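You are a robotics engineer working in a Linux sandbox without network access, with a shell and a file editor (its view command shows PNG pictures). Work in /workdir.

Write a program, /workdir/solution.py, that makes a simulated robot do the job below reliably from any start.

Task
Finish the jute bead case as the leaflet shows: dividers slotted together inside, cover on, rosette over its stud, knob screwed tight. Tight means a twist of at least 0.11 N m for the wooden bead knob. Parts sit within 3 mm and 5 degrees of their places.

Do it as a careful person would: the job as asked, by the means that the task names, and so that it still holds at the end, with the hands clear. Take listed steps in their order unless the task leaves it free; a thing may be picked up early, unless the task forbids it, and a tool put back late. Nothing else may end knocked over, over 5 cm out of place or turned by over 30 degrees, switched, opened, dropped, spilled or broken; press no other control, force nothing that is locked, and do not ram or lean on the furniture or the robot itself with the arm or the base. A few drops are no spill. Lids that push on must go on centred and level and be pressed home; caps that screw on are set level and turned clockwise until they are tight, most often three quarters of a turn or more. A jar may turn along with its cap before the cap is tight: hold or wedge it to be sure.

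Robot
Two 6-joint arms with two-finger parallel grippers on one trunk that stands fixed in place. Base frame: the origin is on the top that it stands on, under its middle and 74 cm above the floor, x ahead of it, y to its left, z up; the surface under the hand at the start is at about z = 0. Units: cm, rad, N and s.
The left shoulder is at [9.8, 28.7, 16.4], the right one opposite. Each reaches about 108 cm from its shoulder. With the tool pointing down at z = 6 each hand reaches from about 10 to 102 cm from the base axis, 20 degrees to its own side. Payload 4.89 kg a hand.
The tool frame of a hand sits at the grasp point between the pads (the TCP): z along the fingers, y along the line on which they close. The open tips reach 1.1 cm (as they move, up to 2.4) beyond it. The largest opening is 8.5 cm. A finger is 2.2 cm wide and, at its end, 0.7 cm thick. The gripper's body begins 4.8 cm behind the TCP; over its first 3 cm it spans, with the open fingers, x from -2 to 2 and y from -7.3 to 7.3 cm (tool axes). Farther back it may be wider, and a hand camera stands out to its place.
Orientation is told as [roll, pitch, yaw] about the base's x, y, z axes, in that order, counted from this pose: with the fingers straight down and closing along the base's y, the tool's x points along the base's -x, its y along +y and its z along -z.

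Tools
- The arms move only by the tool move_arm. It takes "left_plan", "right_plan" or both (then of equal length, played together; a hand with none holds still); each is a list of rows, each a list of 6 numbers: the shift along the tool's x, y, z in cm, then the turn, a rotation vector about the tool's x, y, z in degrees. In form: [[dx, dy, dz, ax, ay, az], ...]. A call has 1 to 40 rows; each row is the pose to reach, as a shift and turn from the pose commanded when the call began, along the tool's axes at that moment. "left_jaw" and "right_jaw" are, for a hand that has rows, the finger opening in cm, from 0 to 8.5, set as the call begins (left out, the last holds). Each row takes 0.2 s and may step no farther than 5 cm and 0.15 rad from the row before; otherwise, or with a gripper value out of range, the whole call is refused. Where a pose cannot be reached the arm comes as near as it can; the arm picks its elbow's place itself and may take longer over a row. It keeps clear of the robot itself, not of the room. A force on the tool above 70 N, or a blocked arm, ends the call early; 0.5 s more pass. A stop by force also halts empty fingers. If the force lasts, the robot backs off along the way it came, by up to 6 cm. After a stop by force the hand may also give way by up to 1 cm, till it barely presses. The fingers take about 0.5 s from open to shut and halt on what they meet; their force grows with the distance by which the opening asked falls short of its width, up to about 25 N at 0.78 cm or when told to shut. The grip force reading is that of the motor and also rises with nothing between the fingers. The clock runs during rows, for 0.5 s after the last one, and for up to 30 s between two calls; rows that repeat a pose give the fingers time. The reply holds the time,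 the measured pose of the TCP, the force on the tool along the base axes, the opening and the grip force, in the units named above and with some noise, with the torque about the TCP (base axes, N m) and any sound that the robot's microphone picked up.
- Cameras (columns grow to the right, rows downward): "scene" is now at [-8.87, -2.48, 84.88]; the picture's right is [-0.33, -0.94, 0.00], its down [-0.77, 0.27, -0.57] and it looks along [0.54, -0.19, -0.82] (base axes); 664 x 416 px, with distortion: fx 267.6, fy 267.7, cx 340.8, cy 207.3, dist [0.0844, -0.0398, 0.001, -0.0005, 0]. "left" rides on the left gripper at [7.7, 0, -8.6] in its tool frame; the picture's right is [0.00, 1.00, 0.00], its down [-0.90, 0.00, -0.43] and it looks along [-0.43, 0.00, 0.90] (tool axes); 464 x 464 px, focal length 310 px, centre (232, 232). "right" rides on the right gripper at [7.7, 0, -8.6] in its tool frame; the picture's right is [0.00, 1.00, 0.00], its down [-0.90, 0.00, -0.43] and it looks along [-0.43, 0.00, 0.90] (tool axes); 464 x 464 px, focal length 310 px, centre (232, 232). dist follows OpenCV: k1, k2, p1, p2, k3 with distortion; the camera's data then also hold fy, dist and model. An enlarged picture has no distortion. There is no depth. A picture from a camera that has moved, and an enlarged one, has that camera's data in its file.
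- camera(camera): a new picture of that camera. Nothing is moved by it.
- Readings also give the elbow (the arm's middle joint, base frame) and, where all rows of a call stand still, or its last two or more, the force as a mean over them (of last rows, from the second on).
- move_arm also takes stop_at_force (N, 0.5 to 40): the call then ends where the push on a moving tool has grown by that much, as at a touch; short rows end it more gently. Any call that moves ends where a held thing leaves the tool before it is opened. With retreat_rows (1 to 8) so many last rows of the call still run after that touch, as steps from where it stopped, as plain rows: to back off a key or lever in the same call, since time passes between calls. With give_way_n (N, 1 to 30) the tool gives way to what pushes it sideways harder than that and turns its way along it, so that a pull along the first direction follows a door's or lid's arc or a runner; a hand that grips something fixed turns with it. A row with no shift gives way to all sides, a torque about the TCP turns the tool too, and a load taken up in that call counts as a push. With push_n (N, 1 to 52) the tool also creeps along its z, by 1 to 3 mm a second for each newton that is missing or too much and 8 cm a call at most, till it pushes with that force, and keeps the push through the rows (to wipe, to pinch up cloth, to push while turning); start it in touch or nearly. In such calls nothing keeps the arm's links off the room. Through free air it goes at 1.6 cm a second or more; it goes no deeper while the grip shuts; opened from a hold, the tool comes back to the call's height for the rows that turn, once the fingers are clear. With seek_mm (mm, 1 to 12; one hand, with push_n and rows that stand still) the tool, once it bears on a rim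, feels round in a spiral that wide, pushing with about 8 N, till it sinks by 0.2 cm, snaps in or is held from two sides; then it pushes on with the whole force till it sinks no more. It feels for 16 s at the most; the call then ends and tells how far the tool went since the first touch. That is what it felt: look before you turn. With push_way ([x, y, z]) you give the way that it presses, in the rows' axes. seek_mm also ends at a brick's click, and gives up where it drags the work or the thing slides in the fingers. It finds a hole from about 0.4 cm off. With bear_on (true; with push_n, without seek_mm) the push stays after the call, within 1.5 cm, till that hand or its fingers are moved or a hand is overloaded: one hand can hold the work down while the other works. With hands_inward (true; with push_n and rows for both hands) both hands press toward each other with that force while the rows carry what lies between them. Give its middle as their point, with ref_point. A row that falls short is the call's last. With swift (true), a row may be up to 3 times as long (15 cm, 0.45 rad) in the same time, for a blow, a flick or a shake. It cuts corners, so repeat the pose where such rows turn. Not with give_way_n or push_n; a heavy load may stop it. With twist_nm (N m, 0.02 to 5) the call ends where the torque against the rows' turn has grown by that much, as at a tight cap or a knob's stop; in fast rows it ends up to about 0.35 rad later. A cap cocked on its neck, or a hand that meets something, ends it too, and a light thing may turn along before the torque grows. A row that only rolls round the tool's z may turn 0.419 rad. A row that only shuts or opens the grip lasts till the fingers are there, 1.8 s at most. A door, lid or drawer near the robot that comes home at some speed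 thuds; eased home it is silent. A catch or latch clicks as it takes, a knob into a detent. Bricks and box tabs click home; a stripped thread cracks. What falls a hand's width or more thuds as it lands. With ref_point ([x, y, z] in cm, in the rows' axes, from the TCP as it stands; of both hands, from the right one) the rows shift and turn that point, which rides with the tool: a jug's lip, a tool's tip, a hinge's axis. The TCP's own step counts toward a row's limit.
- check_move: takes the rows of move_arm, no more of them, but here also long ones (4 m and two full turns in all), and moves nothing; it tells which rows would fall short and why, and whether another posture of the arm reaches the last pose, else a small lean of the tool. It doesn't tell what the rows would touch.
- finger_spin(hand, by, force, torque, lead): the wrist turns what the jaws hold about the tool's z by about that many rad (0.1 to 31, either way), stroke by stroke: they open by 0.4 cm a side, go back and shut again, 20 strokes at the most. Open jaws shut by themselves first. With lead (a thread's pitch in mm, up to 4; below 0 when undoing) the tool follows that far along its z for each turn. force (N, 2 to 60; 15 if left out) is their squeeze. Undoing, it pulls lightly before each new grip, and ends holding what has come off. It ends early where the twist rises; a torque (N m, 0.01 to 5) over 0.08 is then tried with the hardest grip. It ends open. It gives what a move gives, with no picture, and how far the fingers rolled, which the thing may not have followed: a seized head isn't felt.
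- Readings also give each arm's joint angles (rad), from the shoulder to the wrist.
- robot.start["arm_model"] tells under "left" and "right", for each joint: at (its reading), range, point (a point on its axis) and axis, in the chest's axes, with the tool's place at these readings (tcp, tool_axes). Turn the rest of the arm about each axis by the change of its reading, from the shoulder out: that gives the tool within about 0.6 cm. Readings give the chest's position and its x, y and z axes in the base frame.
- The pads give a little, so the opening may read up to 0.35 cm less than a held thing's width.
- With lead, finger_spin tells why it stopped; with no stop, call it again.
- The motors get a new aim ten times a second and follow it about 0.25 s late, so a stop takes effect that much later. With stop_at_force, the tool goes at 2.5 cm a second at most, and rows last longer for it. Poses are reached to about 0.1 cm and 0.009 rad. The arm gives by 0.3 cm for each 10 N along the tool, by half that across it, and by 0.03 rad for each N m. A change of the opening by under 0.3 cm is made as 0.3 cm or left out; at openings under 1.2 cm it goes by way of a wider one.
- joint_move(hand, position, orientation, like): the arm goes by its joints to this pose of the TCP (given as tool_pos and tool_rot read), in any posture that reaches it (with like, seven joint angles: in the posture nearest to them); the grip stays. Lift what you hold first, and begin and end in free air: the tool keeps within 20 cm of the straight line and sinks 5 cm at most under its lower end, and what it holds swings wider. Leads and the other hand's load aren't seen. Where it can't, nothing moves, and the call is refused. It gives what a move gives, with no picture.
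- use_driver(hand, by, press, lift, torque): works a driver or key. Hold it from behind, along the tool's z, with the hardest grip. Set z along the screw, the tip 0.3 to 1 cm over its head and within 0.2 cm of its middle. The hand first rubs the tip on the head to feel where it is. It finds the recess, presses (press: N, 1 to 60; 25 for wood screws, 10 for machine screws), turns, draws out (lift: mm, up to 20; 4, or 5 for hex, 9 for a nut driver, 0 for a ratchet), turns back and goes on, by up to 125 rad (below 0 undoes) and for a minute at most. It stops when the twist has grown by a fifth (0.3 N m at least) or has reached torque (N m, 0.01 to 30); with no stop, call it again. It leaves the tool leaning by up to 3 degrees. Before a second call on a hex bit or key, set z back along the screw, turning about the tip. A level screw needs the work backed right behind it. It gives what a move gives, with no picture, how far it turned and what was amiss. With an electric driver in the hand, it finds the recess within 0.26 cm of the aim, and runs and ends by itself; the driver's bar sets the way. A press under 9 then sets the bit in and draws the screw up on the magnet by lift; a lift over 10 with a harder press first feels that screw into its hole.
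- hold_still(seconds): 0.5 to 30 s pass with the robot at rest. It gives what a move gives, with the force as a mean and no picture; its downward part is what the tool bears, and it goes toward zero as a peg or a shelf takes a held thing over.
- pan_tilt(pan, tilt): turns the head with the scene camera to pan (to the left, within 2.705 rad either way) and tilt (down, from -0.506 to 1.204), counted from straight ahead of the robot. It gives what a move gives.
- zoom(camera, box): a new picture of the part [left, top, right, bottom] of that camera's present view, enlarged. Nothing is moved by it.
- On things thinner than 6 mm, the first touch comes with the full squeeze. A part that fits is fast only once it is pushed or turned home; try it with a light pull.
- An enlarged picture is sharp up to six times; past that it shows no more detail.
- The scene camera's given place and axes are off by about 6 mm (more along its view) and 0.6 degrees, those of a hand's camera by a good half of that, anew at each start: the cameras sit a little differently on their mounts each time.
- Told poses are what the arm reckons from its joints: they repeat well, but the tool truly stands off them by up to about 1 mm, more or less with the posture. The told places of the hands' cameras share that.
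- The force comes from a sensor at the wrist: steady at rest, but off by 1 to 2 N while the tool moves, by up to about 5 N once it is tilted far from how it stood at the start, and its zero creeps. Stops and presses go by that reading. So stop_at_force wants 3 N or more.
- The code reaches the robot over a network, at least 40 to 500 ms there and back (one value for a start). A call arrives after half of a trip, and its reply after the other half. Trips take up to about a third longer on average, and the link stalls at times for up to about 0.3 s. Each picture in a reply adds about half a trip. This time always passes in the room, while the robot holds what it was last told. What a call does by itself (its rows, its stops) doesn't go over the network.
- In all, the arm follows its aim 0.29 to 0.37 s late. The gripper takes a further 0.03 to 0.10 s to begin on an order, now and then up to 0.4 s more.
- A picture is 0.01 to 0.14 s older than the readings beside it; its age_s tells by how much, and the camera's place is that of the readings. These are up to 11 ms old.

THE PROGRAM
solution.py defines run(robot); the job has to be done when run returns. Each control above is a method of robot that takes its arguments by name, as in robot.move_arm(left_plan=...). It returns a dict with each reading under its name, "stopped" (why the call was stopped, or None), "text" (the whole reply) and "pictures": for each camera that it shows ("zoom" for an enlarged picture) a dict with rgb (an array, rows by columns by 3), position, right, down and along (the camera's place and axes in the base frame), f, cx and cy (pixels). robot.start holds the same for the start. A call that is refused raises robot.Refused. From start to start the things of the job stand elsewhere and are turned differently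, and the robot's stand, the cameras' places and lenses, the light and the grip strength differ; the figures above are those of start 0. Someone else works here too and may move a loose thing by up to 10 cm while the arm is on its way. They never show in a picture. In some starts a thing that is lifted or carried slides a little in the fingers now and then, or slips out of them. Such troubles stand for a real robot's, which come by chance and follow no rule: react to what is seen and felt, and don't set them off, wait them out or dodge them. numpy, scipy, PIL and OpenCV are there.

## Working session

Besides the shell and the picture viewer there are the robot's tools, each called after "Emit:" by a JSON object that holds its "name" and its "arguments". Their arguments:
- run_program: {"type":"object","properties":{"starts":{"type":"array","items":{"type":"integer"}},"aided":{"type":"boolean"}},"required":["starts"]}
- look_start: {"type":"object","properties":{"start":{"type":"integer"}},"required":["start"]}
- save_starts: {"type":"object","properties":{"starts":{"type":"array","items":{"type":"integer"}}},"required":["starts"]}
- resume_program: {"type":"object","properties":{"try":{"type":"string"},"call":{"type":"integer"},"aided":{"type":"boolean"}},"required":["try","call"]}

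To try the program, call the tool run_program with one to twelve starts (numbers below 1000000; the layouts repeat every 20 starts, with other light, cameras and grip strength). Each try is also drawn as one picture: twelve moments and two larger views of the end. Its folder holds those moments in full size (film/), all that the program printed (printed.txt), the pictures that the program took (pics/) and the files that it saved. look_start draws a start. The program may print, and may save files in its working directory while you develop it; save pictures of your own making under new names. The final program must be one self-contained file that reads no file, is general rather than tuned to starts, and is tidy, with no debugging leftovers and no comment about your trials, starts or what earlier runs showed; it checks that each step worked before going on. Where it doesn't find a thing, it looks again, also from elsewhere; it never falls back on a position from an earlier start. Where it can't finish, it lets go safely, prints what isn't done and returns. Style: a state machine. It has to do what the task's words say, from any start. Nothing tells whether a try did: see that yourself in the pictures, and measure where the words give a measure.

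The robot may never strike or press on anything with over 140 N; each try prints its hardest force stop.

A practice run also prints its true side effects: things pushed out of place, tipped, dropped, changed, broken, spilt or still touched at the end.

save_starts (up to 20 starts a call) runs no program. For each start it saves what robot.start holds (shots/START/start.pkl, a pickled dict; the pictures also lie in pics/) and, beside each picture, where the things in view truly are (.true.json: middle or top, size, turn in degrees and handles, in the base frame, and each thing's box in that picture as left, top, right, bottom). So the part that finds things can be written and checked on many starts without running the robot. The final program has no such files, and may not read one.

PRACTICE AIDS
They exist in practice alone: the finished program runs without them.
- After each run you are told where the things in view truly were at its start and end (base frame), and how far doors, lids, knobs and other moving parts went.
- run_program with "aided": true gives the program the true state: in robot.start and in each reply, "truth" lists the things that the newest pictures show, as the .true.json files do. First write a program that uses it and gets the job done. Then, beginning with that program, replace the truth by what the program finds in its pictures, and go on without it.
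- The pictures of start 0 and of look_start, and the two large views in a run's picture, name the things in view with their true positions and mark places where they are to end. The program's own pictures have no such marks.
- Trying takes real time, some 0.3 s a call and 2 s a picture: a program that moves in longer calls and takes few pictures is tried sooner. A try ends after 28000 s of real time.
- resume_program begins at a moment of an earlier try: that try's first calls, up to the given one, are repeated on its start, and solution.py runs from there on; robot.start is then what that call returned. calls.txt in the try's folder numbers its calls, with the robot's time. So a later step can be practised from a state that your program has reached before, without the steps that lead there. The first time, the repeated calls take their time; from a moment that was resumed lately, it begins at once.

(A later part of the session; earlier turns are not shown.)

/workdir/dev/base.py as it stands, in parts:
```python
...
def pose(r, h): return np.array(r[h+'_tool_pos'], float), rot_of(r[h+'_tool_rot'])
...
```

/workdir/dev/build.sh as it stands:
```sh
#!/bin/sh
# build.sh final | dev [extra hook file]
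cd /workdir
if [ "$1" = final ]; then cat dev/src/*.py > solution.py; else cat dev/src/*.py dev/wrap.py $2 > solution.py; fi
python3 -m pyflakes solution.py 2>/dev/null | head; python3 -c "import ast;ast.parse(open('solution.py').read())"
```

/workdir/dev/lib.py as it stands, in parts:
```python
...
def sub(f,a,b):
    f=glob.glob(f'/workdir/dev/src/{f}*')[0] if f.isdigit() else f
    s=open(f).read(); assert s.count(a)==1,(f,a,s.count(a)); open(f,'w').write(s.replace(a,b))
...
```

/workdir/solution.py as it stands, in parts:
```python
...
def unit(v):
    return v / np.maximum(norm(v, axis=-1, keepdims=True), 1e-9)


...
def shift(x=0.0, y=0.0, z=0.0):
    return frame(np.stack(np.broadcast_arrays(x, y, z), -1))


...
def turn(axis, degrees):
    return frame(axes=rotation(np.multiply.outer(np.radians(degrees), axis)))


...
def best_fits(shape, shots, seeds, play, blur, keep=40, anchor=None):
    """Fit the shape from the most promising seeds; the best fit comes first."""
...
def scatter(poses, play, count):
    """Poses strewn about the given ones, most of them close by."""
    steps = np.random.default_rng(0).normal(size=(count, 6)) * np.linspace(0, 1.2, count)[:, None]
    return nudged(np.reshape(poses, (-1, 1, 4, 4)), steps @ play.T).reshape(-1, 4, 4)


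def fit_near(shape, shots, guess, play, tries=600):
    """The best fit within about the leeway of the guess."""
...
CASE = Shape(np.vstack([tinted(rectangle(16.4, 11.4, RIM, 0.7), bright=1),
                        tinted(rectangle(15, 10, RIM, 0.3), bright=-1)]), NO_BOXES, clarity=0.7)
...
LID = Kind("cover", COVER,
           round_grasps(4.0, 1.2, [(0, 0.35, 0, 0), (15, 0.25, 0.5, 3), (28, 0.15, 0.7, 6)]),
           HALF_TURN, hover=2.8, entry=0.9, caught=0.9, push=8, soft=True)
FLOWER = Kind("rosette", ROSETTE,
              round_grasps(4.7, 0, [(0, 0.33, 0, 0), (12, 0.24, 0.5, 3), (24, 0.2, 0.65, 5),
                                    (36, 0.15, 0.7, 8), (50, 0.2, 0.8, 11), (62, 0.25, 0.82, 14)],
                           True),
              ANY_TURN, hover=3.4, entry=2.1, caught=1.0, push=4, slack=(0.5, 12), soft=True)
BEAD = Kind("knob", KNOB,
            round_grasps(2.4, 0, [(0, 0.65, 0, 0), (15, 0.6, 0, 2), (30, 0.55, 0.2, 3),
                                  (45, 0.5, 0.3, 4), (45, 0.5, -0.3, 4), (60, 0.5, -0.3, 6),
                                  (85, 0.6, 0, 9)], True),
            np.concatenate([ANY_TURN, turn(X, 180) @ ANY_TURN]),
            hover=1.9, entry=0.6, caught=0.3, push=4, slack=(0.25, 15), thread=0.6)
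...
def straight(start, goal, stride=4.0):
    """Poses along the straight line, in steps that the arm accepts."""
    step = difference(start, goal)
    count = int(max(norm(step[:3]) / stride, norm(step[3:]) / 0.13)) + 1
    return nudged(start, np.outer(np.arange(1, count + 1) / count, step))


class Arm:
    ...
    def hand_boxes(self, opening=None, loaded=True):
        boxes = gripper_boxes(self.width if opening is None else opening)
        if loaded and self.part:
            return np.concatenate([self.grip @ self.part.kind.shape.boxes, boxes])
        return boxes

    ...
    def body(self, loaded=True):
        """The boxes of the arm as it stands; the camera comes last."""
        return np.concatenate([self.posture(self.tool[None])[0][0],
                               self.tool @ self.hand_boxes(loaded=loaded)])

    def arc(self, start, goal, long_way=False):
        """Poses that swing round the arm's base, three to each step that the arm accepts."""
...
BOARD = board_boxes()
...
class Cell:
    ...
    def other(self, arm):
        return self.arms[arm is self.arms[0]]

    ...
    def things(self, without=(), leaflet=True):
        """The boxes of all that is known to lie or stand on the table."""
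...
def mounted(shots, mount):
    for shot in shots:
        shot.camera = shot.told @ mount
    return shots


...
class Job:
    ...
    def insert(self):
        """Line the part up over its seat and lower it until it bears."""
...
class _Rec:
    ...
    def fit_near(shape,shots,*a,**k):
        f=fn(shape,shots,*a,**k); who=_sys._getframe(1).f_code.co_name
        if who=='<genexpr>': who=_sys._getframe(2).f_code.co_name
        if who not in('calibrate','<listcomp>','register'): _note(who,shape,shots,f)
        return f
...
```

```bash
cd /workdir && cat > /tmp/e.py <<'E'
import sys; sys.path.insert(0,'dev')
from lib import sub,between
sub('20','''        again = best_fits(shape, shots, scatter(best.pose, doubt, tries // 2), play, 0.07, 16, guess)
        best = max(best, again[0], key=lambda fit: fit.score)
''','''        seeds = scatter(best.pose, doubt, tries // 2)
        again = best_fits(shape, shots, seeds, play, 0.07, 16, guess)[0]
        best = max(best, again, key=lambda fit: fit.score)
''')
sub('30','''        return np.degrees(np.arccos(np.clip(upward if self in (LID, FLOWER) else abs(upward), -1, 1)))
''','''        upward = upward if self in (LID, FLOWER) else abs(upward)
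        return np.degrees(np.arccos(np.clip(upward, -1, 1)))
''')
sub('40','''        self.upper, self.fore = (norm(np.cross(v, axes[1])) for v in (elbow - shoulder, bend - elbow))
''','''        self.upper, self.fore = norm(np.cross([elbow - shoulder, bend - elbow], axes[1]), axis=1)
''')
sub('50','''        for part in self.parts:
            if part.pose is not None and (np.abs(inv(BOARD[0]) @ inv(self.board) @ part.pose)[:2, 3] < 1).all():
''','''        onto_board = inv(self.board @ BOARD[0])
        for part in self.parts:
            if part.pose is not None and (np.abs(onto_board @ part.pose)[:2, 3] < 1).all():
''')
sub('50','''        ways = turn(Z, np.arange(0, 360, 5))[:, :3, :3] @ unit(part.pose[:3, 0] * (1, 1, 0) + 1e-6 * X)
''','''        lengthwise = unit(part.pose[:3, 0] * (1, 1, 0) + 1e-6 * X)
        ways = turn(Z, np.arange(0, 360, 5))[:, :3, :3] @ lengthwise
''')
sub('50','''            rise, across, fall = straight(start, up), arm.arc(up, over, long_way), straight(over, goal)
''','''            rise, fall = straight(start, up), straight(over, goal)
            across = arm.arc(up, over, long_way)
''')
sub('50','''        other = self.other(arm)
        leeway_of_other = np.concatenate(shift(z=[-6, 3] if other.part else [0])[:, None] @ other.body())
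''','''        keep_free = np.concatenate(shift(z=[-6, 3] if other.part else [0])[:, None] @ other.body())
''')
sub('50','arm.hand_boxes(), leeway_of_other, 4)','arm.hand_boxes(), keep_free, 4)')
sub('50','''        middle = np.mean(points, 0)
        tools = self.viewpoints''','''        middle, other = np.mean(points, 0), self.other(arm)
        tools = self.viewpoints''')
sub('50','np.concatenate([self.things(without), self.other(arm).body(False)])','np.concatenate([self.things(without), other.body(False)])')
sub('60','''        fits = [(shot, fit_near(CASE, [shot], board, play, tries)) for shot in mounted(shots, mount)]
''','''        fits = [fit_near(CASE, [shot], board, play, tries) for shot in mounted(shots, mount)]
''')
sub('60','for shot, fit in fits if fit.support','for shot, fit in zip(shots, fits) if fit.support')
sub('70','''            return (self.unscrew if part.kind is BEAD else self.reach) if part.done else self.next_part
''','''            take_off = self.unscrew if part.kind is BEAD else self.reach
            return take_off if part.done else self.next_part
''')
sub('70','''"""Bring a hand to a grasp that lets it place the part, or pass it on, or at least shift it."""''','''"""Bring a hand to a grasp that lets it place the part, pass it on, or at least shift it."""''')
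sub('70','''"""Bring a hand to a grasp that lets it place the part, pass it on, or at least shift it."""''','''"""Bring a hand to a grasp that lets it place the part, or pass it on, or just shift it."""''')
sub('70','''            if part.pose[2, 2] < 0.99 < twin.pose[2, 2] and norm((twin.pose - part.pose)[:3, 3]) < 12:
''','''            beside = twin.pose is not None and norm((twin.pose - part.pose)[:3, 3]) < 12
            if beside and part.pose[2, 2] < 0.99 < twin.pose[2, 2]:
''')
E
python3 /tmp/e.py; awk 'length>100{print FILENAME": "FNR": "length}' dev/src/*.py; sed -n '1,/^class Shot/p' dev/src/20*; sed -n 1,15p dev/src/30*; dev/build.sh final; wc solution.py
```

```text
# --------------------------------------------------------------------------------- vision

@dataclass(eq=False)
class Shape:
    """What can be seen of a thing, and the room that it takes.

    A row of edges holds a point, the edge's direction, the normals of the two faces that
    meet there, 1 where the edge shows only as part of the outline, and how the colour inside
    that outline differs from the one outside, if that is known.
    """
    edges: np.ndarray
    boxes: np.ndarray
    contrasts: tuple = (1, 1, 1)  # how much changes in brightness, brownness and pinkness count
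    roughness: float = 0.04  # how closely a found edge has to lie to one of these
    clarity: float = 0.6  # the share of the edges that a good picture shows
    sides: tuple = ()  # the long straight edges, as (a frame with x along it, its length)
    colour: tuple = ()  # its least and greatest hue in degrees, and its least saturation
    skin: np.ndarray = None  # points that have this colour, in rows like those of the edges
    mottling: float = 0.4  # the share of the skin that may show in another colour

    def thinned(self, count):
        return replace(self, edges=self.edges[::max(1, len(self.edges) // count)])

    def landmarks(self, pose):
        """A few points spread evenly over the shape."""
        points = self.edges[:, :3]
        picked = [points[norm(points, axis=1).argmax()]]
        while len(picked) < 12:
            picked.append(points[norm(points[:, None] - picked, axis=-1).min(1).argmax()])
        return carry(pose, np.array(picked))

    @property
    def radius(self):
        return norm(self.edges[:, :3], axis=1).max()

    def showing(self, eyes):
        """Which edges face each of these eyes, given in the shape's own frame."""
        points, first, second = self.edges[:, :3], self.edges[:, 6:9], self.edges[:, 9:12]
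        a = eyes @ first.T > np.sum(points * first, 1)
        b = eyes @ second.T > np.sum(points * second, 1)
        return np.where(self.edges[:, 12] > 0, a ^ b, a | b)


def edge_rows(points, direction, first, second, outline=False):
    columns = np.broadcast_arrays(points, direction, first, second)
    return np.hstack([*columns, np.tile([outline, 0, 0, 0], (len(points), 1))])


def tinted(rows, bright=0, red=0, yellow=0):
    return np.hstack([rows[:, :13], np.tile([bright, red, yellow], (len(rows), 1))])


def line(a, b, first, second, spacing=0.5, outline=False):
    a, b = np.asarray(a, float), np.asarray(b, float)
    count = max(2, round(norm(b - a) / spacing))
    points = a + np.outer((np.arange(count) + 0.5) / count, b - a)
    return edge_rows(points, unit(b - a), first, second, outline)


def rectangle(length, width, z, corner, first=(0, 1), second=(0, 1), outline=False):
    """Four sides without their corners; the faces' normals are given as (outward, upward)."""
    rows = []
    for out, far, across in zip((X, -X, Y, -Y), (length, length, width, width),
                                (width, width, length, length)):
        middle, span = out * far / 2 + Z * z, np.cross(Z, out) * (across / 2 - corner)
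        rows.append(line(middle - span, middle + span, out * first[0] + Z * first[1],
                         out * second[0] + Z * second[1], 0.7, outline))
    return np.vstack(rows)


def piping(length, width, z, radius):
    """The outlines of a round cord that runs along a rectangle."""
    before, out, after = (turn(Z, np.arange(-45, 226, 30) + d)[:, :2, 0] for d in (-15, 0, 15))
    return np.vstack([rectangle(length + 2 * x, width + 2 * x, z + up, 0.6, a, b, True)
                      for (x, up), a, b in zip(radius * out, before, after)])


def ring(radius, z, first=(0, 1), second=(0, 1), outline=False, count=32):
    """A circle round the z axis, with the faces' normals given as for a rectangle."""
    out = turn(Z, np.arange(count) * 360 / count)[:, :3, 0]
    return edge_rows(out * radius + Z * z, np.cross(Z, out), out * first[0] + Z * first[1],
                     out * second[0] + Z * second[1], outline)


def lathe(profile, spacing=0.2, count=32):
    """The outline of a turned body, whose profile runs from the bottom to the top."""
    profile = np.array(profile, float)
    normals = unit(np.diff(profile, axis=0)[:, ::-1] * (1, -1))
    rows = [ring(*corner, before, after, True, count)
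            for corner, before, after in zip(profile[1:], normals, normals[1:]) if corner[0]]
    for low, high, normal in zip(profile, profile[1:], normals):
        if abs(normal[1]) < 0.95:
            for angle in np.arange(count) * 360 / count:
                before, out, after = turn(Z, angle + np.arange(-1, 2) * 180 / count)[:, :3, 0]
                rows.append(line(out * low[0] + Z * low[1], out * high[0] + Z * high[1],
                                 before * normal[0] + Z * normal[1],
                                 after * normal[0] + Z * normal[1], spacing, True))
    return np.vstack(rows)


# From a shot's brightness, redness and yellowness to brightness, brownness and pinkness.
CONTRAST_AXES = np.array([(1, 0, 0), (0, 0.8, 0.6), (0, 0.6, -0.8)])


class EdgeMap:
    """A picture's edges, with the nearest one for every pixel and direction."""
    BINS = 12

    def __init__(self, colours, contrasts):
        mix = np.float32(np.diag(contrasts) @ CONTRAST_AXES)
        image = cv2.GaussianBlur(colours @ mix.T, (0, 0), 1.0)
        gx, gy = cv2.Sobel(image, -1, 1, 0) / 8, cv2.Sobel(image, -1, 0, 1) / 8
        xx, xy, yy = (gx * gx).sum(2), (gx * gy).sum(2), (gy * gy).sum(2)
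        angle = np.arctan2(2 * xy, xx - yy) / 2
        strength = np.sqrt((xx + yy + np.hypot(xx - yy, 2 * xy)) / 2)
        floor = np.clip(2.5 * np.percentile(strength, 25), 0.006, 0.03)
        dx, dy = (np.int16(np.minimum(strength / floor, 100) * 100 * f(angle))
                  for f in (np.cos, np.sin))
        v, u = np.nonzero(cv2.Canny(dx, dy, 100, 220, L2gradient=True))
        self.angle = angle[v, u]
        across = np.stack([np.cos(self.angle), np.sin(self.angle)], 1)
        pixels = np.stack([u, v], 1)
        a, b, c = (sample(strength, pixels + k * across) for k in (-1, 0, 1))
        peak = np.clip((a - c) / np.minimum(2 * (a - 2 * b + c), -1e-9), -0.7, 0.7)
        self.points = np.vstack([pixels + across * peak[:, None], [1e4, 1e4]])
        self.weight = np.append(b / (b + 1.5 * floor), 0)
        slopes = inv(mix) @ np.stack([gx[v, u], gy[v, u]], -1)
        self.slopes = np.concatenate([slopes, np.zeros((1, 3, 2))])
        self.nearest = np.empty((self.BINS,) + angle.shape, np.int32)
        self.clutter = np.empty((self.BINS,) + angle.shape, np.float32)
        self.pixels, self.bins = (v, u), []
        for k in range(self.BINS):
            chosen = np.flatnonzero(np.abs(np.cos(self.angle - k * np.pi / self.BINS)) > 0.955)
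            empty = np.ones(angle.shape, np.uint8)
            empty[v[chosen], u[chosen]] = 0
            _, labels = cv2.distanceTransformWithLabels(empty, cv2.DIST_L2, 5,
                                                        labelType=cv2.DIST_LABEL_PIXEL)
            self.nearest[k] = np.append(-1, chosen)[labels]
            self.clutter[k] = cv2.blur(np.float32(1 - empty), (21, 21))
            self.bins.append(chosen)

    def segments(self, shortest=20):
        """The ends of the straight runs of edges."""
        found = [np.zeros((0, 2, 2))]
        for k, chosen in enumerate(self.bins):
            where = tuple(index[chosen] for index in self.pixels)
            mask = np.zeros(self.nearest.shape[1:], np.uint8)
            mask[where] = 1
            labels = cv2.connectedComponents(cv2.dilate(mask, np.ones((2, 2), np.uint8)))[1][where]
            for label in np.flatnonzero(np.bincount(labels) >= shortest):
                points = self.points[chosen[labels == label]]
                middle = points.mean(0)
                along, across = np.linalg.eigh(np.cov(points.T))[1].T[::-1]
                reach = (points - middle) @ along
                bearing = np.arctan2(across[1], across[0]) - k * np.pi / self.BINS
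                if np.std((points - middle) @ across) < 2 and abs(np.cos(bearing)) > 0.985:
                    found.append([middle + np.outer([reach.min(), reach.max()], along)])
        return np.concatenate(found)


def sample(image, pixels):
    """The image's values at these fractional pixels."""
    return map_coordinates(image, pixels.T[::-1], order=1, mode="nearest")


class Shot:

# ------------------------------------------------------------------- the kit and its board
# The board's frame lies on the table under the middle of the case, with x toward the racks.

BOARD_TOP, FLOOR, RIM = 0.9, 1.4, 6.1
BOSS_TOP, STUD_TOP = 1.8, 3.9  # over the plane in which the cover rests on the rim
RACKS = (13.5, 19.0, 24.5, 30.0, 35.5)
NO_BOXES = np.zeros((0, 4, 4))


def fingertip(opening):
    """How far the fingertips reach beyond the TCP at this opening."""
    return 1.1 + 0.95 * (np.sqrt(5.715 ** 2 - (np.asarray(opening) / 2 - 0.5) ** 2) - 4.31)


  2118  12793 105632 solution.py
```

Emit:
{"name": "run_program", "arguments": {"starts": [93,94,95,96,97,98,99,100,101,102,103,104]}}

```text
start 93: the program ran to its end; ended at 677 s after 286 calls; force stops 0; side effects: none; picture: runs/049_start93/film.png
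truly, at the start (base frame, cm): long card divider middle [32.5, 9.0, 2.8], turned 0.0 degrees; long card divider middle [32.5, 14.5, 2.8], turned 0.0 degrees; short card divider middle [32.5, 20.0, 2.8], turned 0.0 degrees; short card divider middle [32.5, 25.5, 2.8], turned 0.0 degrees; short card divider middle [32.5, 31.0, 2.8], turned 0.0 degrees; bead case cover middle [32.5, -26.0, 3.2], turned -90.0 degrees; pierced rosette middle [22.9, -39.5, 1.4], turned -134.0 degrees; wooden bead knob middle [21.9, -29.4, 1.9], turned 147.0 degrees; bead case leaflet middle [58.3, 8.7, 13.3], turned -83.0 degrees; jute bead case middle [32.5, -4.5, 3.5], turned -90.0 degrees; project board middle [32.5, -4.5, 1.4], turned -90.0 degrees
truly, at the end (base frame, cm): long card divider middle [34.2, -4.5, 3.3], turned -90.0 degrees; long card divider middle [30.8, -4.5, 3.3], turned -90.0 degrees; short card divider middle [32.4, -8.2, 3.3], turned 0.0 degrees; short card divider middle [32.4, -4.4, 3.3], turned -1.0 degrees; short card divider middle [32.5, -0.7, 3.3], turned 0.0 degrees; bead case cover middle [32.5, -4.4, 7.7], turned -90.0 degrees; pierced rosette middle [32.4, -4.4, 8.3], turned -137.0 degrees; wooden bead knob middle [32.5, -4.4, 9.8], turned 104.0 degrees; bead case leaflet middle [58.3, 8.7, 13.3], turned -83.0 degrees; jute bead case middle [32.5, -4.4, 3.5], turned -90.0 degrees
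The long divider is seen 0.4 mm and 0.1 degrees from its place.
The long divider is seen 0.3 mm and 0.8 degrees from its place.
The short divider is seen 0.3 mm and 0.2 degrees from its place.
The short divider is seen 0.4 mm and 0.3 degrees from its place.
The short divider is seen 0.7 mm and 0.3 degrees from its place.
The cover is seen 1.2 mm and 0.2 degrees from its place.
The rosette is seen 2.3 mm and 2.0 degrees from its place.
The knob has been tightened to 0.16 N m.
The knob is seen 1.1 mm and 0.5 degrees from its place.
The bead case is finished.

start 94: the program ran to its end; ended at 1052 s after 464 calls; force stops 0; side effects: none; picture: runs/049_start94/film.png
truly, at the start (base frame, cm): long card divider middle [27.5, 9.0, 2.8], turned 0.0 degrees; long card divider middle [27.5, 14.5, 2.8], turned 0.0 degrees; short card divider middle [27.5, 20.0, 2.8], turned 0.0 degrees; short card divider middle [27.5, 25.5, 2.8], turned 0.0 degrees; short card divider middle [27.5, 31.0, 2.8], turned 0.0 degrees; bead case cover middle [27.5, -26.0, 3.2], turned -90.0 degrees; pierced rosette middle [15.3, -34.4, 1.1], turned -4.0 degrees; wooden bead knob middle [30.7, -46.0, 1.1], turned 174.0 degrees; bead case leaflet middle [54.0, -5.1, 13.3], turned -97.0 degrees; jute bead case middle [27.5, -4.5, 3.5], turned -90.0 degrees; project board middle [27.5, -4.5, 1.4], turned -90.0 degrees
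truly, at the end (base frame, cm): long card divider middle [25.9, -4.3, 3.3], turned -90.0 degrees; long card divider middle [29.3, -4.3, 3.3], turned -89.0 degrees; short card divider middle [27.6, -8.1, 3.3], turned 0.0 degrees; short card divider middle [27.6, -4.3, 3.3], turned 0.0 degrees; short card divider middle [27.6, -0.5, 3.3], turned 0.0 degrees; bead case cover middle [27.6, -4.3, 7.7], turned -89.0 degrees; pierced rosette middle [27.6, -4.4, 8.3], turned -120.0 degrees; wooden bead knob middle [27.6, -4.3, 9.8], turned -113.0 degrees; bead case leaflet middle [54.0, -5.1, 13.3], turned -97.0 degrees; jute bead case middle [27.6, -4.2, 3.5], turned -89.0 degrees
Setback: the long divider slipped out of the left hand
Setback: the long divider slipped out of the left hand
The long divider is seen 0.7 mm and 0.5 degrees from its place.
Setback: the long divider is no longer where it was seen
The long divider is seen 2.2 mm and 0.2 degrees from its place.
Setback: the short divider is not seen in its place
The short divider is seen 1.0 mm and 2.1 degrees from its place.
The short divider is seen 1.3 mm and 1.4 degrees from its place.
The short divider is seen 0.5 mm and 0.5 degrees from its place.
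The cover is seen 1.6 mm and 0.3 degrees from its place.
Setback: the rosette has shifted in the hand
The rosette is seen 2.0 mm and 1.1 degrees from its place.
The knob has been tightened to 0.16 N m.
The knob is seen 2.2 mm and 0.7 degrees from its place.
The bead case is finished.

start 95: the program ran to its end; ended at 684 s after 293 calls; force stops 0; side effects: none; picture: runs/049_start95/film.png
truly, at the start (base frame, cm): long card divider middle [27.5, 19.0, 2.8], turned 0.0 degrees; long card divider middle [27.5, 24.5, 2.8], turned 0.0 degrees; short card divider middle [27.5, 30.0, 2.8], turned 0.0 degrees; short card divider middle [27.5, 35.5, 2.8], turned 0.0 degrees; short card divider middle [27.5, 41.0, 2.8], turned 0.0 degrees; bead case cover middle [30.6, -16.2, 3.2], turned -111.0 degrees; pierced rosette middle [24.0, -35.9, 0.5], turned 114.0 degrees; wooden bead knob middle [18.4, -6.8, 1.9], turned -105.0 degrees; bead case leaflet middle [53.2, 15.6, 13.3], turned -83.0 degrees; jute bead case middle [27.5, 5.5, 3.5], turned -90.0 degrees; project board middle [27.5, 5.5, 1.4], turned -90.0 degrees
truly, at the end (base frame, cm): long card divider middle [29.2, 5.4, 3.3], turned -89.0 degrees; long card divider middle [25.8, 5.5, 3.3], turned -89.0 degrees; short card divider middle [27.6, 1.7, 3.3], turned 0.0 degrees; short card divider middle [27.5, 5.5, 3.3], turned -1.0 degrees; short card divider middle [27.5, 9.2, 3.3], turned 0.0 degrees; bead case cover middle [27.5, 5.4, 7.7], turned -89.0 degrees; pierced rosette middle [27.6, 5.5, 8.3], turned 25.0 degrees; wooden bead knob middle [27.5, 5.4, 9.8], turned 160.0 degrees; bead case leaflet middle [53.2, 15.6, 13.3], turned -83.0 degrees; jute bead case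 middle [27.5, 5.5, 3.5], turned -90.0 degrees; project board middle [27.5, 5.5, 1.4], turned -90.0 degrees
The long divider is seen 1.3 mm and 0.8 degrees from its place.
The long divider is seen 1.2 mm and 0.6 degrees from its place.
The short divider is seen 0.6 mm and 0.6 degrees from its place.
The short divider is seen 0.3 mm and 0.6 degrees from its place.
The short divider is seen 0.3 mm and 0.4 degrees from its place.
The cover is seen 0.4 mm and 0.4 degrees from its place.
The rosette is seen 0.6 mm and 1.2 degrees from its place.
The knob has been tightened to 0.16 N m.
The knob is seen 1.0 mm and 0.4 degrees from its place.
The bead case is finished.

start 96: the program ran to its end; ended at 684 s after 305 calls; force stops 0; side effects: none; picture: runs/049_start96/film.png
truly, at the start (base frame, cm): long card divider middle [32.5, 4.0, 2.8], turned 0.0 degrees; long card divider middle [32.5, 9.5, 2.8], turned 0.0 degrees; short card divider middle [32.5, 15.0, 2.8], turned 0.0 degrees; short card divider middle [32.5, 20.5, 2.8], turned 0.0 degrees; short card divider middle [32.5, 26.0, 2.8], turned 0.0 degrees; bead case cover middle [34.1, -25.7, 3.2], turned -178.0 degrees; wooden bead knob middle [38.1, -42.1, 1.9], turned 92.0 degrees; bead case leaflet middle [58.8, -15.7, 13.3], turned -90.0 degrees; jute bead case middle [32.5, -9.5, 3.5], turned -90.0 degrees
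truly, at the end (base frame, cm): long card divider middle [34.2, -9.7, 3.3], turned -89.0 degrees; long card divider middle [30.8, -9.7, 3.3], turned -89.0 degrees; short card divider middle [32.5, -13.6, 3.3], turned 0.0 degrees; short card divider middle [32.4, -9.7, 3.3], turned 0.0 degrees; short card divider middle [32.4, -5.9, 3.3], turned 0.0 degrees; bead case cover middle [32.5, -9.7, 7.7], turned -89.0 degrees; pierced rosette middle [32.6, -9.7, 8.3], turned 93.0 degrees; wooden bead knob middle [32.5, -9.7, 9.8], turned 118.0 degrees; bead case leaflet middle [58.8, -15.7, 13.3], turned -90.0 degrees; jute bead case middle [32.5, -9.7, 3.5], turned -89.0 degrees; project board middle [32.5, -9.7, 1.4], turned -90.0 degrees
The long divider is seen 0.4 mm and 0.7 degrees from its place.
The long divider is seen 0.7 mm and 1.0 degrees from its place.
The short divider is seen 0.7 mm and 0.9 degrees from its place.
The short divider is seen 2.2 mm and 1.1 degrees from its place.
Setback: the short divider slipped out of the left hand
The short divider is seen 0.9 mm and 1.3 degrees from its place.
The cover is seen 2.4 mm and 0.3 degrees from its place.
The rosette is seen 2.5 mm and 0.6 degrees from its place.
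The knob has been tightened to 0.16 N m.
The knob is seen 1.9 mm and 0.7 degrees from its place.
The bead case is finished.

start 97: the program ran to its end; ended at 726 s after 295 calls; force stops 0; side effects: none; picture: runs/049_start97/film.png
truly, at the start (base frame, cm): long card divider middle [32.5, 14.0, 2.8], turned 0.0 degrees; long card divider middle [32.5, 19.5, 2.8], turned 0.0 degrees; short card divider middle [32.5, 25.0, 2.8], turned 0.0 degrees; short card divider middle [32.5, 30.5, 2.8], turned 0.0 degrees; short card divider middle [32.5, 36.0, 2.8], turned 0.0 degrees; bead case cover middle [32.5, -21.0, 3.2], turned -90.0 degrees; pierced rosette middle [21.1, -39.2, 1.1], turned 84.0 degrees; wooden bead knob middle [42.9, -23.7, 1.9], turned 149.0 degrees; bead case leaflet middle [58.7, -4.5, 13.3], turned -84.0 degrees; jute bead case middle [32.5, 0.5, 3.5], turned -90.0 degrees; project board middle [32.5, 0.5, 1.4], turned -90.0 degrees
truly, at the end (base frame, cm): long card divider middle [34.2, 0.5, 3.3], turned -91.0 degrees; long card divider middle [30.8, 0.6, 3.3], turned -91.0 degrees; short card divider middle [32.4, -3.2, 3.3], turned 0.0 degrees; short card divider middle [32.5, 0.5, 3.3], turned -1.0 degrees; short card divider middle [32.6, 4.4, 3.3], turned -1.0 degrees; bead case cover middle [32.5, 0.5, 7.7], turned -90.0 degrees; pierced rosette middle [32.5, 0.6, 8.3], turned -7.0 degrees; wooden bead knob middle [32.5, 0.5, 9.8], turned 118.0 degrees
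The long divider is seen 0.6 mm and 0.3 degrees from its place.
The long divider is seen 0.3 mm and 0.9 degrees from its place.
The short divider is seen 1.1 mm and 0.4 degrees from its place.
The short divider is seen 0.1 mm and 0.3 degrees from its place.
The short divider is seen 0.3 mm and 0.2 degrees from its place.
The cover is seen 0.6 mm and 0.4 degrees from its place.
The rosette is seen 3.6 mm and 1.6 degrees from its place.
The knob has been tightened to 0.16 N m.
The knob is seen 0.5 mm and 0.5 degrees from its place.
The bead case is finished.

start 98: the program ran to its end; ended at 717 s after 304 calls; force stops 0; side effects: none; picture: runs/049_start98/film.png
truly, at the start (base frame, cm): long card divider middle [32.5, 14.0, 2.8], turned 0.0 degrees; long card divider middle [32.5, 19.5, 2.8], turned 0.0 degrees; short card divider middle [32.5, 25.0, 2.8], turned 0.0 degrees; short card divider middle [32.5, 30.5, 2.8], turned 0.0 degrees; short card divider middle [32.5, 36.0, 2.8], turned 0.0 degrees; bead case cover middle [33.8, -18.4, 3.2], turned -151.0 degrees; pierced rosette middle [23.0, -35.0, 1.4], turned -175.0 degrees; wooden bead knob middle [39.1, -34.1, 1.9], turned 46.0 degrees; bead case leaflet middle [59.3, 4.0, 13.3], turned -86.0 degrees; jute bead case middle [32.5, 0.5, 3.5], turned -90.0 degrees; project board middle [32.5, 0.5, 1.4], turned -90.0 degrees
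truly, at the end (base frame, cm): long card divider middle [34.2, 0.5, 3.3], turned -90.0 degrees; long card divider middle [30.8, 0.5, 3.3], turned -90.0 degrees; short card divider middle [32.5, -3.3, 3.3], turned 1.0 degrees; short card divider middle [32.5, 0.5, 3.3], turned 0.0 degrees; short card divider middle [32.5, 4.3, 3.3], turned 1.0 degrees; bead case cover middle [32.5, 0.5, 7.7], turned -89.0 degrees; pierced rosette middle [32.6, 0.5, 8.3], turned -179.0 degrees; wooden bead knob middle [32.5, 0.5, 9.8], turned 41.0 degrees
Setback: the long divider slipped out of the left hand
The long divider is seen 0.4 mm and 0.4 degrees from its place.
The long divider is seen 0.4 mm and 0.5 degrees from its place.
The short divider is seen 0.4 mm and 0.3 degrees from its place.
The short divider is seen 0.5 mm and 0.3 degrees from its place.
The short divider is seen 0.6 mm and 0.5 degrees from its place.
The cover is seen 1.0 mm and 0.7 degrees from its place.
The rosette is seen 1.4 mm and 1.9 degrees from its place.
The knob has been tightened to 0.16 N m.
The knob is seen 0.7 mm and 0.4 degrees from its place.
The bead case is finished.

start 99: the program ran to its end; ended at 972 s after 383 calls; force stops 2, the hardest at 75 N; side effects: none; picture: runs/049_start99/film.png
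truly, at the start (base frame, cm): long card divider middle [32.5, 14.0, 2.8], turned 0.0 degrees; long card divider middle [32.5, 19.5, 2.8], turned 0.0 degrees; short card divider middle [32.5, 25.0, 2.8], turned 0.0 degrees; short card divider middle [32.5, 30.5, 2.8], turned 0.0 degrees; short card divider middle [32.5, 36.0, 2.8], turned 0.0 degrees; bead case cover middle [36.0, -20.2, 3.2], turned -105.0 degrees; pierced rosette middle [9.8, -27.1, 0.5], turned 133.0 degrees; wooden bead knob middle [44.6, -32.6, 1.4], turned 165.0 degrees; bead case leaflet middle [56.4, 1.3, 13.3], turned -86.0 degrees; jute bead case middle [32.5, 0.5, 3.5], turned -90.0 degrees; project board middle [32.5, 0.5, 1.4], turned -90.0 degrees
truly, at the end (base frame, cm): long card divider middle [34.2, 0.6, 3.3], turned -90.0 degrees; long card divider middle [30.8, 0.6, 3.3], turned -90.0 degrees; short card divider middle [32.5, -3.2, 3.3], turned 1.0 degrees; short card divider middle [32.5, 0.6, 3.3], turned 0.0 degrees; short card divider middle [32.5, 4.4, 3.3], turned 1.0 degrees; bead case cover middle [27.0, -19.9, 3.2], turned 102.0 degrees; pierced rosette middle [27.8, -19.4, 3.9], turned -117.0 degrees; wooden bead knob middle [27.0, -19.9, 5.7], turned 120.0 degrees
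Setback: the long divider slipped out of the left hand
The long divider is seen 0.9 mm and 0.7 degrees from its place.
The long divider is seen 0.2 mm and 1.0 degrees from its place.
The short divider is seen 1.1 mm and 0.7 degrees from its place.
The short divider is seen 0.4 mm and 1.2 degrees from its place.
The short divider is seen 0.4 mm and 0.7 degrees from its place.
The cover is seen 2.3 mm and 0.7 degrees from its place.
The rosette is seen 2.1 mm and 1.1 degrees from its place.
Setback: the fingers did not get hold of the knob
The knob has been tightened to 0.16 N m.
The knob is seen 1.4 mm and 1.1 degrees from its place.
Setback: the rosette has left its place
Setback: the left arm was stopped on its way
Setback: the left arm was stopped on its way
Setback: the left arm was stopped on its way
Setback: the left arm was stopped on its way
Setback: the left arm was stopped on its way
Setback: the left arm was stopped on its way
Setback: the left arm was stopped on its way
Not done: rosette, knob.

start 100: the program ran to its end; ended at 978 s after 382 calls; force stops 0; side effects: none; picture: runs/049_start100/film.png
truly, at the start (base frame, cm): long card divider middle [32.5, 14.0, 2.8], turned 0.0 degrees; long card divider middle [32.5, 19.5, 2.8], turned 0.0 degrees; short card divider middle [32.5, 25.0, 2.8], turned 0.0 degrees; short card divider middle [32.5, 30.5, 2.8], turned 0.0 degrees; short card divider middle [32.5, 36.0, 2.8], turned 0.0 degrees; bead case cover middle [37.9, -20.2, 3.2], turned -102.0 degrees; pierced rosette middle [22.3, -39.0, 1.2], turned 59.0 degrees; wooden bead knob middle [44.6, -36.6, 1.4], turned -9.0 degrees; bead case leaflet middle [59.7, 2.4, 13.3], turned -90.0 degrees; jute bead case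 middle [32.5, 0.5, 3.5], turned -90.0 degrees; project board middle [32.5, 0.5, 1.4], turned -90.0 degrees
truly, at the end (base frame, cm): short card divider middle [32.6, -3.2, 3.3], turned 0.0 degrees; bead case cover middle [32.5, 0.6, 7.7], turned -89.0 degrees; pierced rosette middle [32.6, 0.6, 8.3], turned 14.0 degrees; wooden bead knob middle [32.5, 0.6, 9.8], turned -6.0 degrees
The long divider is seen 0.5 mm and 0.5 degrees from its place.
The long divider is seen 0.4 mm and 0.4 degrees from its place.
Setback: the short divider slipped out of the left hand
The short divider is seen 0.9 mm and 0.9 degrees from its place.
The short divider is seen 0.8 mm and 0.8 degrees from its place.
The short divider is seen 1.3 mm and 0.8 degrees from its place.
Setback: the cover is not seen in its place
The cover is seen 1.2 mm and 0.5 degrees from its place.
Setback: the rosette slipped out of the right hand
The rosette is seen 1.6 mm and 2.5 degrees from its place.
The knob has been tightened to 0.16 N m.
The knob is seen 0.9 mm and 0.7 degrees from its place.
The bead case is finished.

start 101: the program ran to its end; ended at 734 s after 323 calls; force stops 0; side effects: none; picture: runs/049_start101/film.png
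truly, at the start (base frame, cm): long card divider middle [32.5, 14.0, 2.8], turned 0.0 degrees; long card divider middle [32.5, 19.5, 2.8], turned 0.0 degrees; short card divider middle [32.5, 25.0, 2.8], turned 0.0 degrees; short card divider middle [32.5, 30.5, 2.8], turned 0.0 degrees; short card divider middle [32.5, 36.0, 2.8], turned 0.0 degrees; bead case cover middle [32.5, -21.0, 3.2], turned -90.0 degrees; pierced rosette middle [21.3, -26.3, 1.3], turned -94.0 degrees; wooden bead knob middle [21.7, -12.9, 1.9], turned 97.0 degrees; bead case leaflet middle [58.9, 0.6, 13.3], turned -98.0 degrees; jute bead case middle [32.5, 0.5, 3.5], turned -90.0 degrees; project board middle [32.5, 0.5, 1.4], turned -90.0 degrees
truly, at the end (base frame, cm): long card divider middle [34.2, 0.5, 3.3], turned -90.0 degrees; long card divider middle [30.8, 0.6, 3.3], turned -90.0 degrees; short card divider middle [32.5, -3.2, 3.3], turned 0.0 degrees; short card divider middle [32.5, 0.5, 3.3], turned -1.0 degrees; short card divider middle [32.6, 4.4, 3.3], turned -1.0 degrees; bead case cover middle [32.5, 0.6, 7.7], turned -90.0 degrees; pierced rosette middle [32.6, 0.6, 8.3], turned -126.0 degrees; wooden bead knob middle [32.5, 0.6, 9.8], turned 12.0 degrees; light switch rocker middle [73.5, -52.0, 45.3], turned to 7.0 degrees (shut -7.0, open 7.0)
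truly, parts that move: light switch rocker turns from -7 (shut) to 7 (open) degrees: 7 at the start, 7 to 7 on the way, 7 at the end
The long divider is seen 0.6 mm and 0.5 degrees from its place.
The long divider is seen 0.7 mm and 0.3 degrees from its place.
The short divider is seen 0.6 mm and 0.3 degrees from its place.
The short divider is seen 0.4 mm and 0.7 degrees from its place.
The short divider is seen 0.5 mm and 0.5 degrees from its place.
Setback: the cover is no longer where it was seen
The cover is seen 1.0 mm and 0.5 degrees from its place.
The rosette is seen 1.3 mm and 2.6 degrees from its place.
The knob has been tightened to 0.16 N m.
The knob is seen 1.3 mm and 0.5 degrees from its place.
The bead case is finished.

start 102: the program ran to its end; ended at 796 s after 307 calls; force stops 0; side effects: none; picture: runs/049_start102/film.png
truly, at the start (base frame, cm): long card divider middle [32.5, 9.0, 2.8], turned 0.0 degrees; long card divider middle [32.5, 14.5, 2.8], turned 0.0 degrees; short card divider middle [32.5, 20.0, 2.8], turned 0.0 degrees; short card divider middle [32.5, 25.5, 2.8], turned 0.0 degrees; short card divider middle [32.5, 31.0, 2.8], turned 0.0 degrees; bead case cover middle [32.5, -26.0, 3.2], turned -90.0 degrees; pierced rosette middle [21.3, -38.6, 1.3], turned -51.0 degrees; wooden bead knob middle [19.1, -29.5, 1.1], turned 86.0 degrees; bead case leaflet middle [59.3, -6.5, 13.3], turned -100.0 degrees; jute bead case middle [32.5, -4.5, 3.5], turned -90.0 degrees; project board middle [32.5, -4.5, 1.4], turned -90.0 degrees
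truly, at the end (base frame, cm): long card divider middle [34.3, -4.6, 3.3], turned -90.0 degrees; long card divider middle [30.9, -4.6, 3.3], turned -90.0 degrees; short card divider middle [32.6, -8.4, 3.3], turned 0.0 degrees; short card divider middle [32.6, -4.6, 3.3], turned 0.0 degrees; short card divider middle [32.7, -0.8, 3.3], turned 0.0 degrees; bead case cover middle [32.6, -4.6, 7.7], turned -90.0 degrees; pierced rosette middle [32.6, -4.6, 8.3], turned -165.0 degrees; wooden bead knob middle [32.6, -4.6, 9.8], turned 96.0 degrees; jute bead case middle [32.6, -4.5, 3.5], turned -90.0 degrees; bead case leaflet middle [59.3, -6.5, 13.3], turned -100.0 degrees
The long divider is seen 0.4 mm and 0.6 degrees from its place.
The long divider is seen 0.7 mm and 0.2 degrees from its place.
The short divider is seen 0.6 mm and 0.6 degrees from its place.
The short divider is seen 0.6 mm and 0.5 degrees from its place.
The short divider is seen 0.4 mm and 0.9 degrees from its place.
Setback: the cover slipped out of the right hand
The cover is seen 1.5 mm and 0.1 degrees from its place.
The rosette is seen 1.7 mm and 2.0 degrees from its place.
The knob has been tightened to 0.16 N m.
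The knob is seen 0.8 mm and 0.8 degrees from its place.
The bead case is finished.

start 103: the program ran to its end; ended at 737 s after 286 calls; force stops 0; side effects: none; picture: runs/049_start103/film.png
truly, at the start (base frame, cm): long card divider middle [32.5, 14.0, 2.8], turned 0.0 degrees; long card divider middle [32.5, 19.5, 2.8], turned 0.0 degrees; short card divider middle [32.5, 25.0, 2.8], turned 0.0 degrees; short card divider middle [32.5, 30.5, 2.8], turned 0.0 degrees; short card divider middle [32.5, 36.0, 2.8], turned 0.0 degrees; bead case cover middle [34.3, -19.8, 3.2], turned 76.0 degrees; pierced rosette middle [12.5, -25.4, 0.5], turned 142.0 degrees; wooden bead knob middle [44.7, -32.8, 1.4], turned -113.0 degrees; bead case leaflet middle [58.4, 0.7, 13.3], turned -98.0 degrees; jute bead case middle [32.5, 0.5, 3.5], turned -90.0 degrees; project board middle [32.5, 0.5, 1.4], turned -90.0 degrees
truly, at the end (base frame, cm): long card divider middle [34.3, 0.5, 3.3], turned -90.0 degrees; long card divider middle [30.8, 0.5, 3.3], turned -90.0 degrees; short card divider middle [32.5, -3.2, 3.3], turned 0.0 degrees; short card divider middle [32.5, 0.5, 3.3], turned 0.0 degrees; short card divider middle [32.5, 4.4, 3.3], turned 0.0 degrees; bead case cover middle [32.5, 0.5, 7.7], turned 91.0 degrees; pierced rosette middle [32.5, 0.6, 8.3], turned 117.0 degrees; wooden bead knob middle [32.5, 0.5, 9.8], turned -102.0 degrees
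The long divider is seen 0.7 mm and 0.7 degrees from its place.
The long divider is seen 1.4 mm and 0.5 degrees from its place.
The short divider is seen 0.4 mm and 0.8 degrees from its place.
The short divider is seen 1.0 mm and 1.0 degrees from its place.
The short divider is seen 1.1 mm and 0.9 degrees from its place.
The cover is seen 1.0 mm and 0.6 degrees from its place.
The rosette is seen 2.3 mm and 1.5 degrees from its place.
The knob has been tightened to 0.16 N m.
The knob is seen 0.4 mm and 0.5 degrees from its place.
The bead case is finished.

start 104: the program ran to its end; ended at 756 s after 326 calls; force stops 0; side effects: none; picture: runs/049_start104/film.png
truly, at the start (base frame, cm): long card divider middle [27.5, 19.0, 2.8], turned 0.0 degrees; long card divider middle [27.5, 24.5, 2.8], turned 0.0 degrees; short card divider middle [27.5, 30.0, 2.8], turned 0.0 degrees; short card divider middle [27.5, 35.5, 2.8], turned 0.0 degrees; bead case cover middle [31.4, -15.3, 3.2], turned 2.0 degrees; pierced rosette middle [17.1, -29.6, 1.4], turned -71.0 degrees; wooden bead knob middle [35.8, -29.2, 1.9], turned 99.0 degrees; bead case leaflet middle [51.4, 6.7, 13.3], turned -90.0 degrees; jute bead case middle [27.5, 5.5, 3.5], turned -90.0 degrees; lining kit tray middle [21.0, 95.8, 1.8], turned -90.0 degrees; project board middle [27.5, 5.5, 1.4], turned -90.0 degrees
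truly, at the end (base frame, cm): long card divider middle [29.2, 5.6, 3.3], turned -89.0 degrees; long card divider middle [25.8, 5.5, 3.3], turned -89.0 degrees; short card divider middle [27.6, 1.7, 3.3], turned 2.0 degrees; short card divider middle [27.6, 5.5, 3.3], turned 1.0 degrees; short card divider middle [27.5, 9.4, 3.3], turned 1.0 degrees; bead case cover middle [27.5, 5.5, 7.7], turned 91.0 degrees; pierced rosette middle [27.5, 5.6, 8.3], turned -116.0 degrees; wooden bead knob middle [27.5, 5.5, 9.8], turned 56.0 degrees; light switch rocker middle [68.5, -47.0, 45.3], turned to 7.0 degrees (shut -7.0, open 7.0); bead case leaflet middle [51.4, 6.7, 13.3], turned -90.0 degrees; jute bead case middle [27.5, 5.5, 3.5], turned -89.0 degrees; project board middle [27.5, 5.5, 1.4], turned -90.0 degrees
truly, parts that move: light switch rocker turns from -7 (shut) to 7 (open) degrees: 7 at the start, 7 to 7 on the way, 7 at the end
The long divider is seen 0.6 mm and 0.4 degrees from its place.
Setback: the long divider slipped out of the left hand
The long divider is seen 1.0 mm and 0.6 degrees from its place.
The short divider is seen 0.6 mm and 0.6 degrees from its place.
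The short divider is seen 0.8 mm and 1.2 degrees from its place.
The short divider is seen 1.1 mm and 0.4 degrees from its place.
The cover is seen 0.8 mm and 1.1 degrees from its place.
The rosette is seen 1.9 mm and 2.5 degrees from its place.
The knob has been tightened to 0.16 N m.
The knob is seen 0.8 mm and 0.5 degrees from its place.
The bead case is finished.
```

View /workdir/runs/049_start99/film.png

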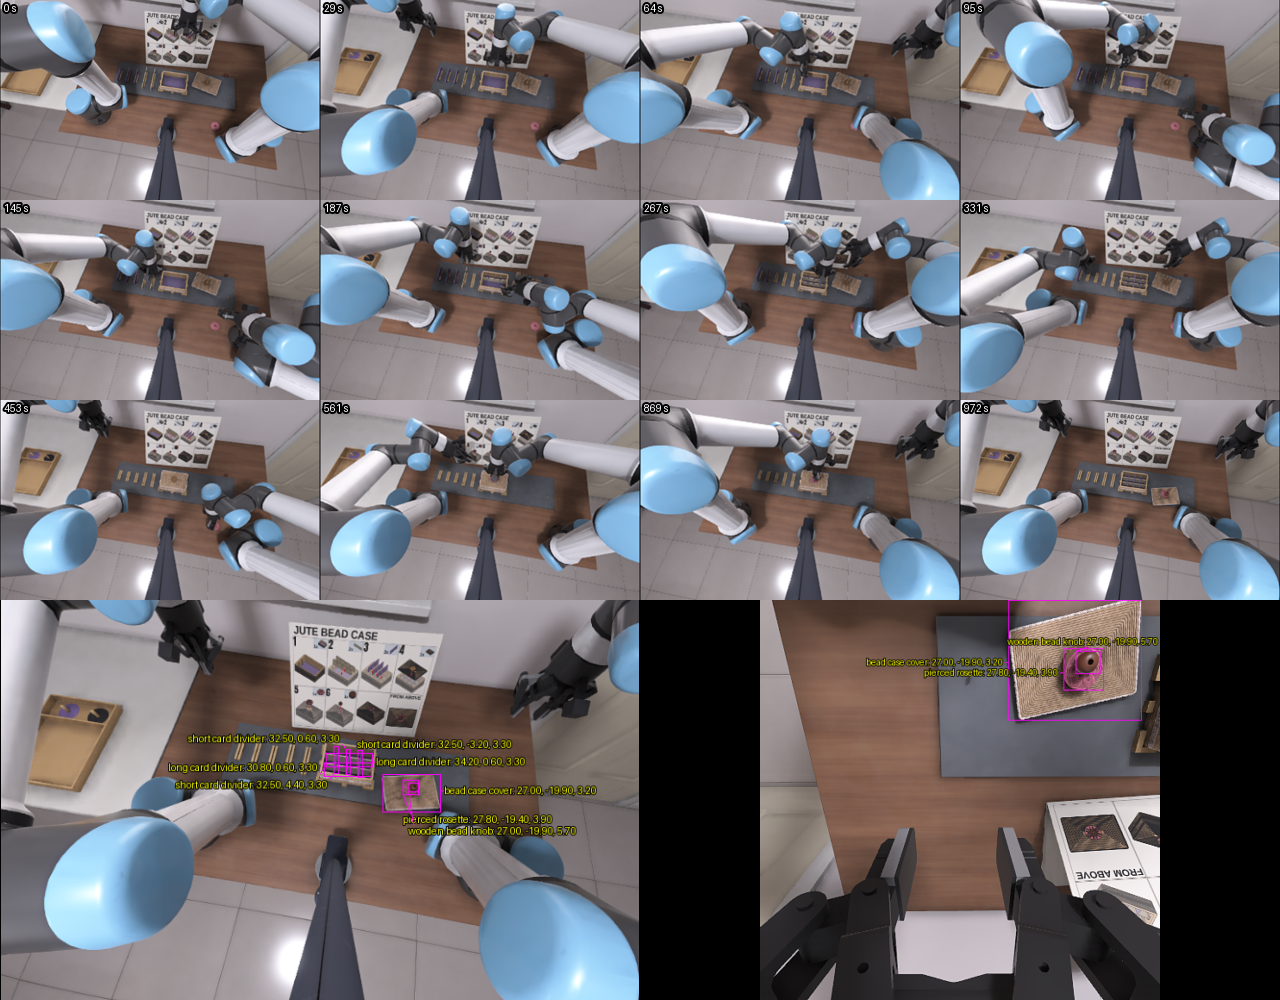

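```bash
cd /workdir && cp -r dev/src /tmp/src_049; cp solution.py /tmp/solution_049.py; ls runs/049_start99; sed -n '305,400p' runs/049_start99/calls.txt | cut -c1-170 | grep -v check_move
```

```text
calls.txt
film
film.png
pics
printed.txt
solution.py
305 562.9 s move_arm
306 564.5 s move_arm
307 564.6 s zoom
308 565.1 s zoom
310 570.8 s move_arm
312 577.0 s move_arm
313 579.6 s move_arm
314 642.0 s finger_spin
315 703.0 s finger_spin
316 735.5 s finger_spin
317 737.4 s move_arm
318 739.0 s move_arm
320 741.8 s move_arm
321 741.9 s zoom
323 745.1 s move_arm
324 745.3 s zoom
326 749.2 s move_arm
327 749.4 s zoom
329 752.5 s move_arm
330 752.7 s zoom
332 759.1 s move_arm
333 759.3 s zoom
335 764.8 s move_arm
336 765.0 s zoom
338 768.9 s move_arm
339 769.1 s zoom
341 773.5 s move_arm
342 777.3 s move_arm
343 780.9 s move_arm
344 781.0 s zoom
346 784.8 s move_arm
347 784.9 s zoom
349 788.1 s move_arm
350 788.3 s zoom
352 793.9 s move_arm
353 797.9 s move_arm
354 800.5 s move_arm
355 868.9 s finger_spin
356 928.3 s finger_spin
357 931.3 s move_arm
358 932.5 s move_arm
360 936.5 s move_arm
361 940.1 s move_arm
362 941.7 s move_arm
364 944.2 s move_arm
365 945.8 s move_arm
367 948.1 s move_arm
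368 949.7 s move_arm
370 952.2 s move_arm
371 953.8 s move_arm
373 955.7 s move_arm
374 957.3 s move_arm
376 959.4 s move_arm
377 961.0 s move_arm
379 963.5 s move_arm
381 965.7 s move_arm
383 971.5 s move_arm
```

```bash
cd /workdir && python3 - <<'E'
import glob,cv2,numpy as np
fs=sorted(glob.glob('runs/049_start99/pics/*.png'))[-18:]
ims=[]
for f in fs:
    im=cv2.resize(cv2.imread(f),(300,300)); cv2.putText(im,f.split('/')[-1][:-4],(3,14),0,.5,(0,255,0),1); ims.append(im)
cv2.imwrite('/tmp/m.png',np.vstack([np.hstack(ims[i:i+6]) for i in (0,6,12)]))
E
```

```text
(no output)
```

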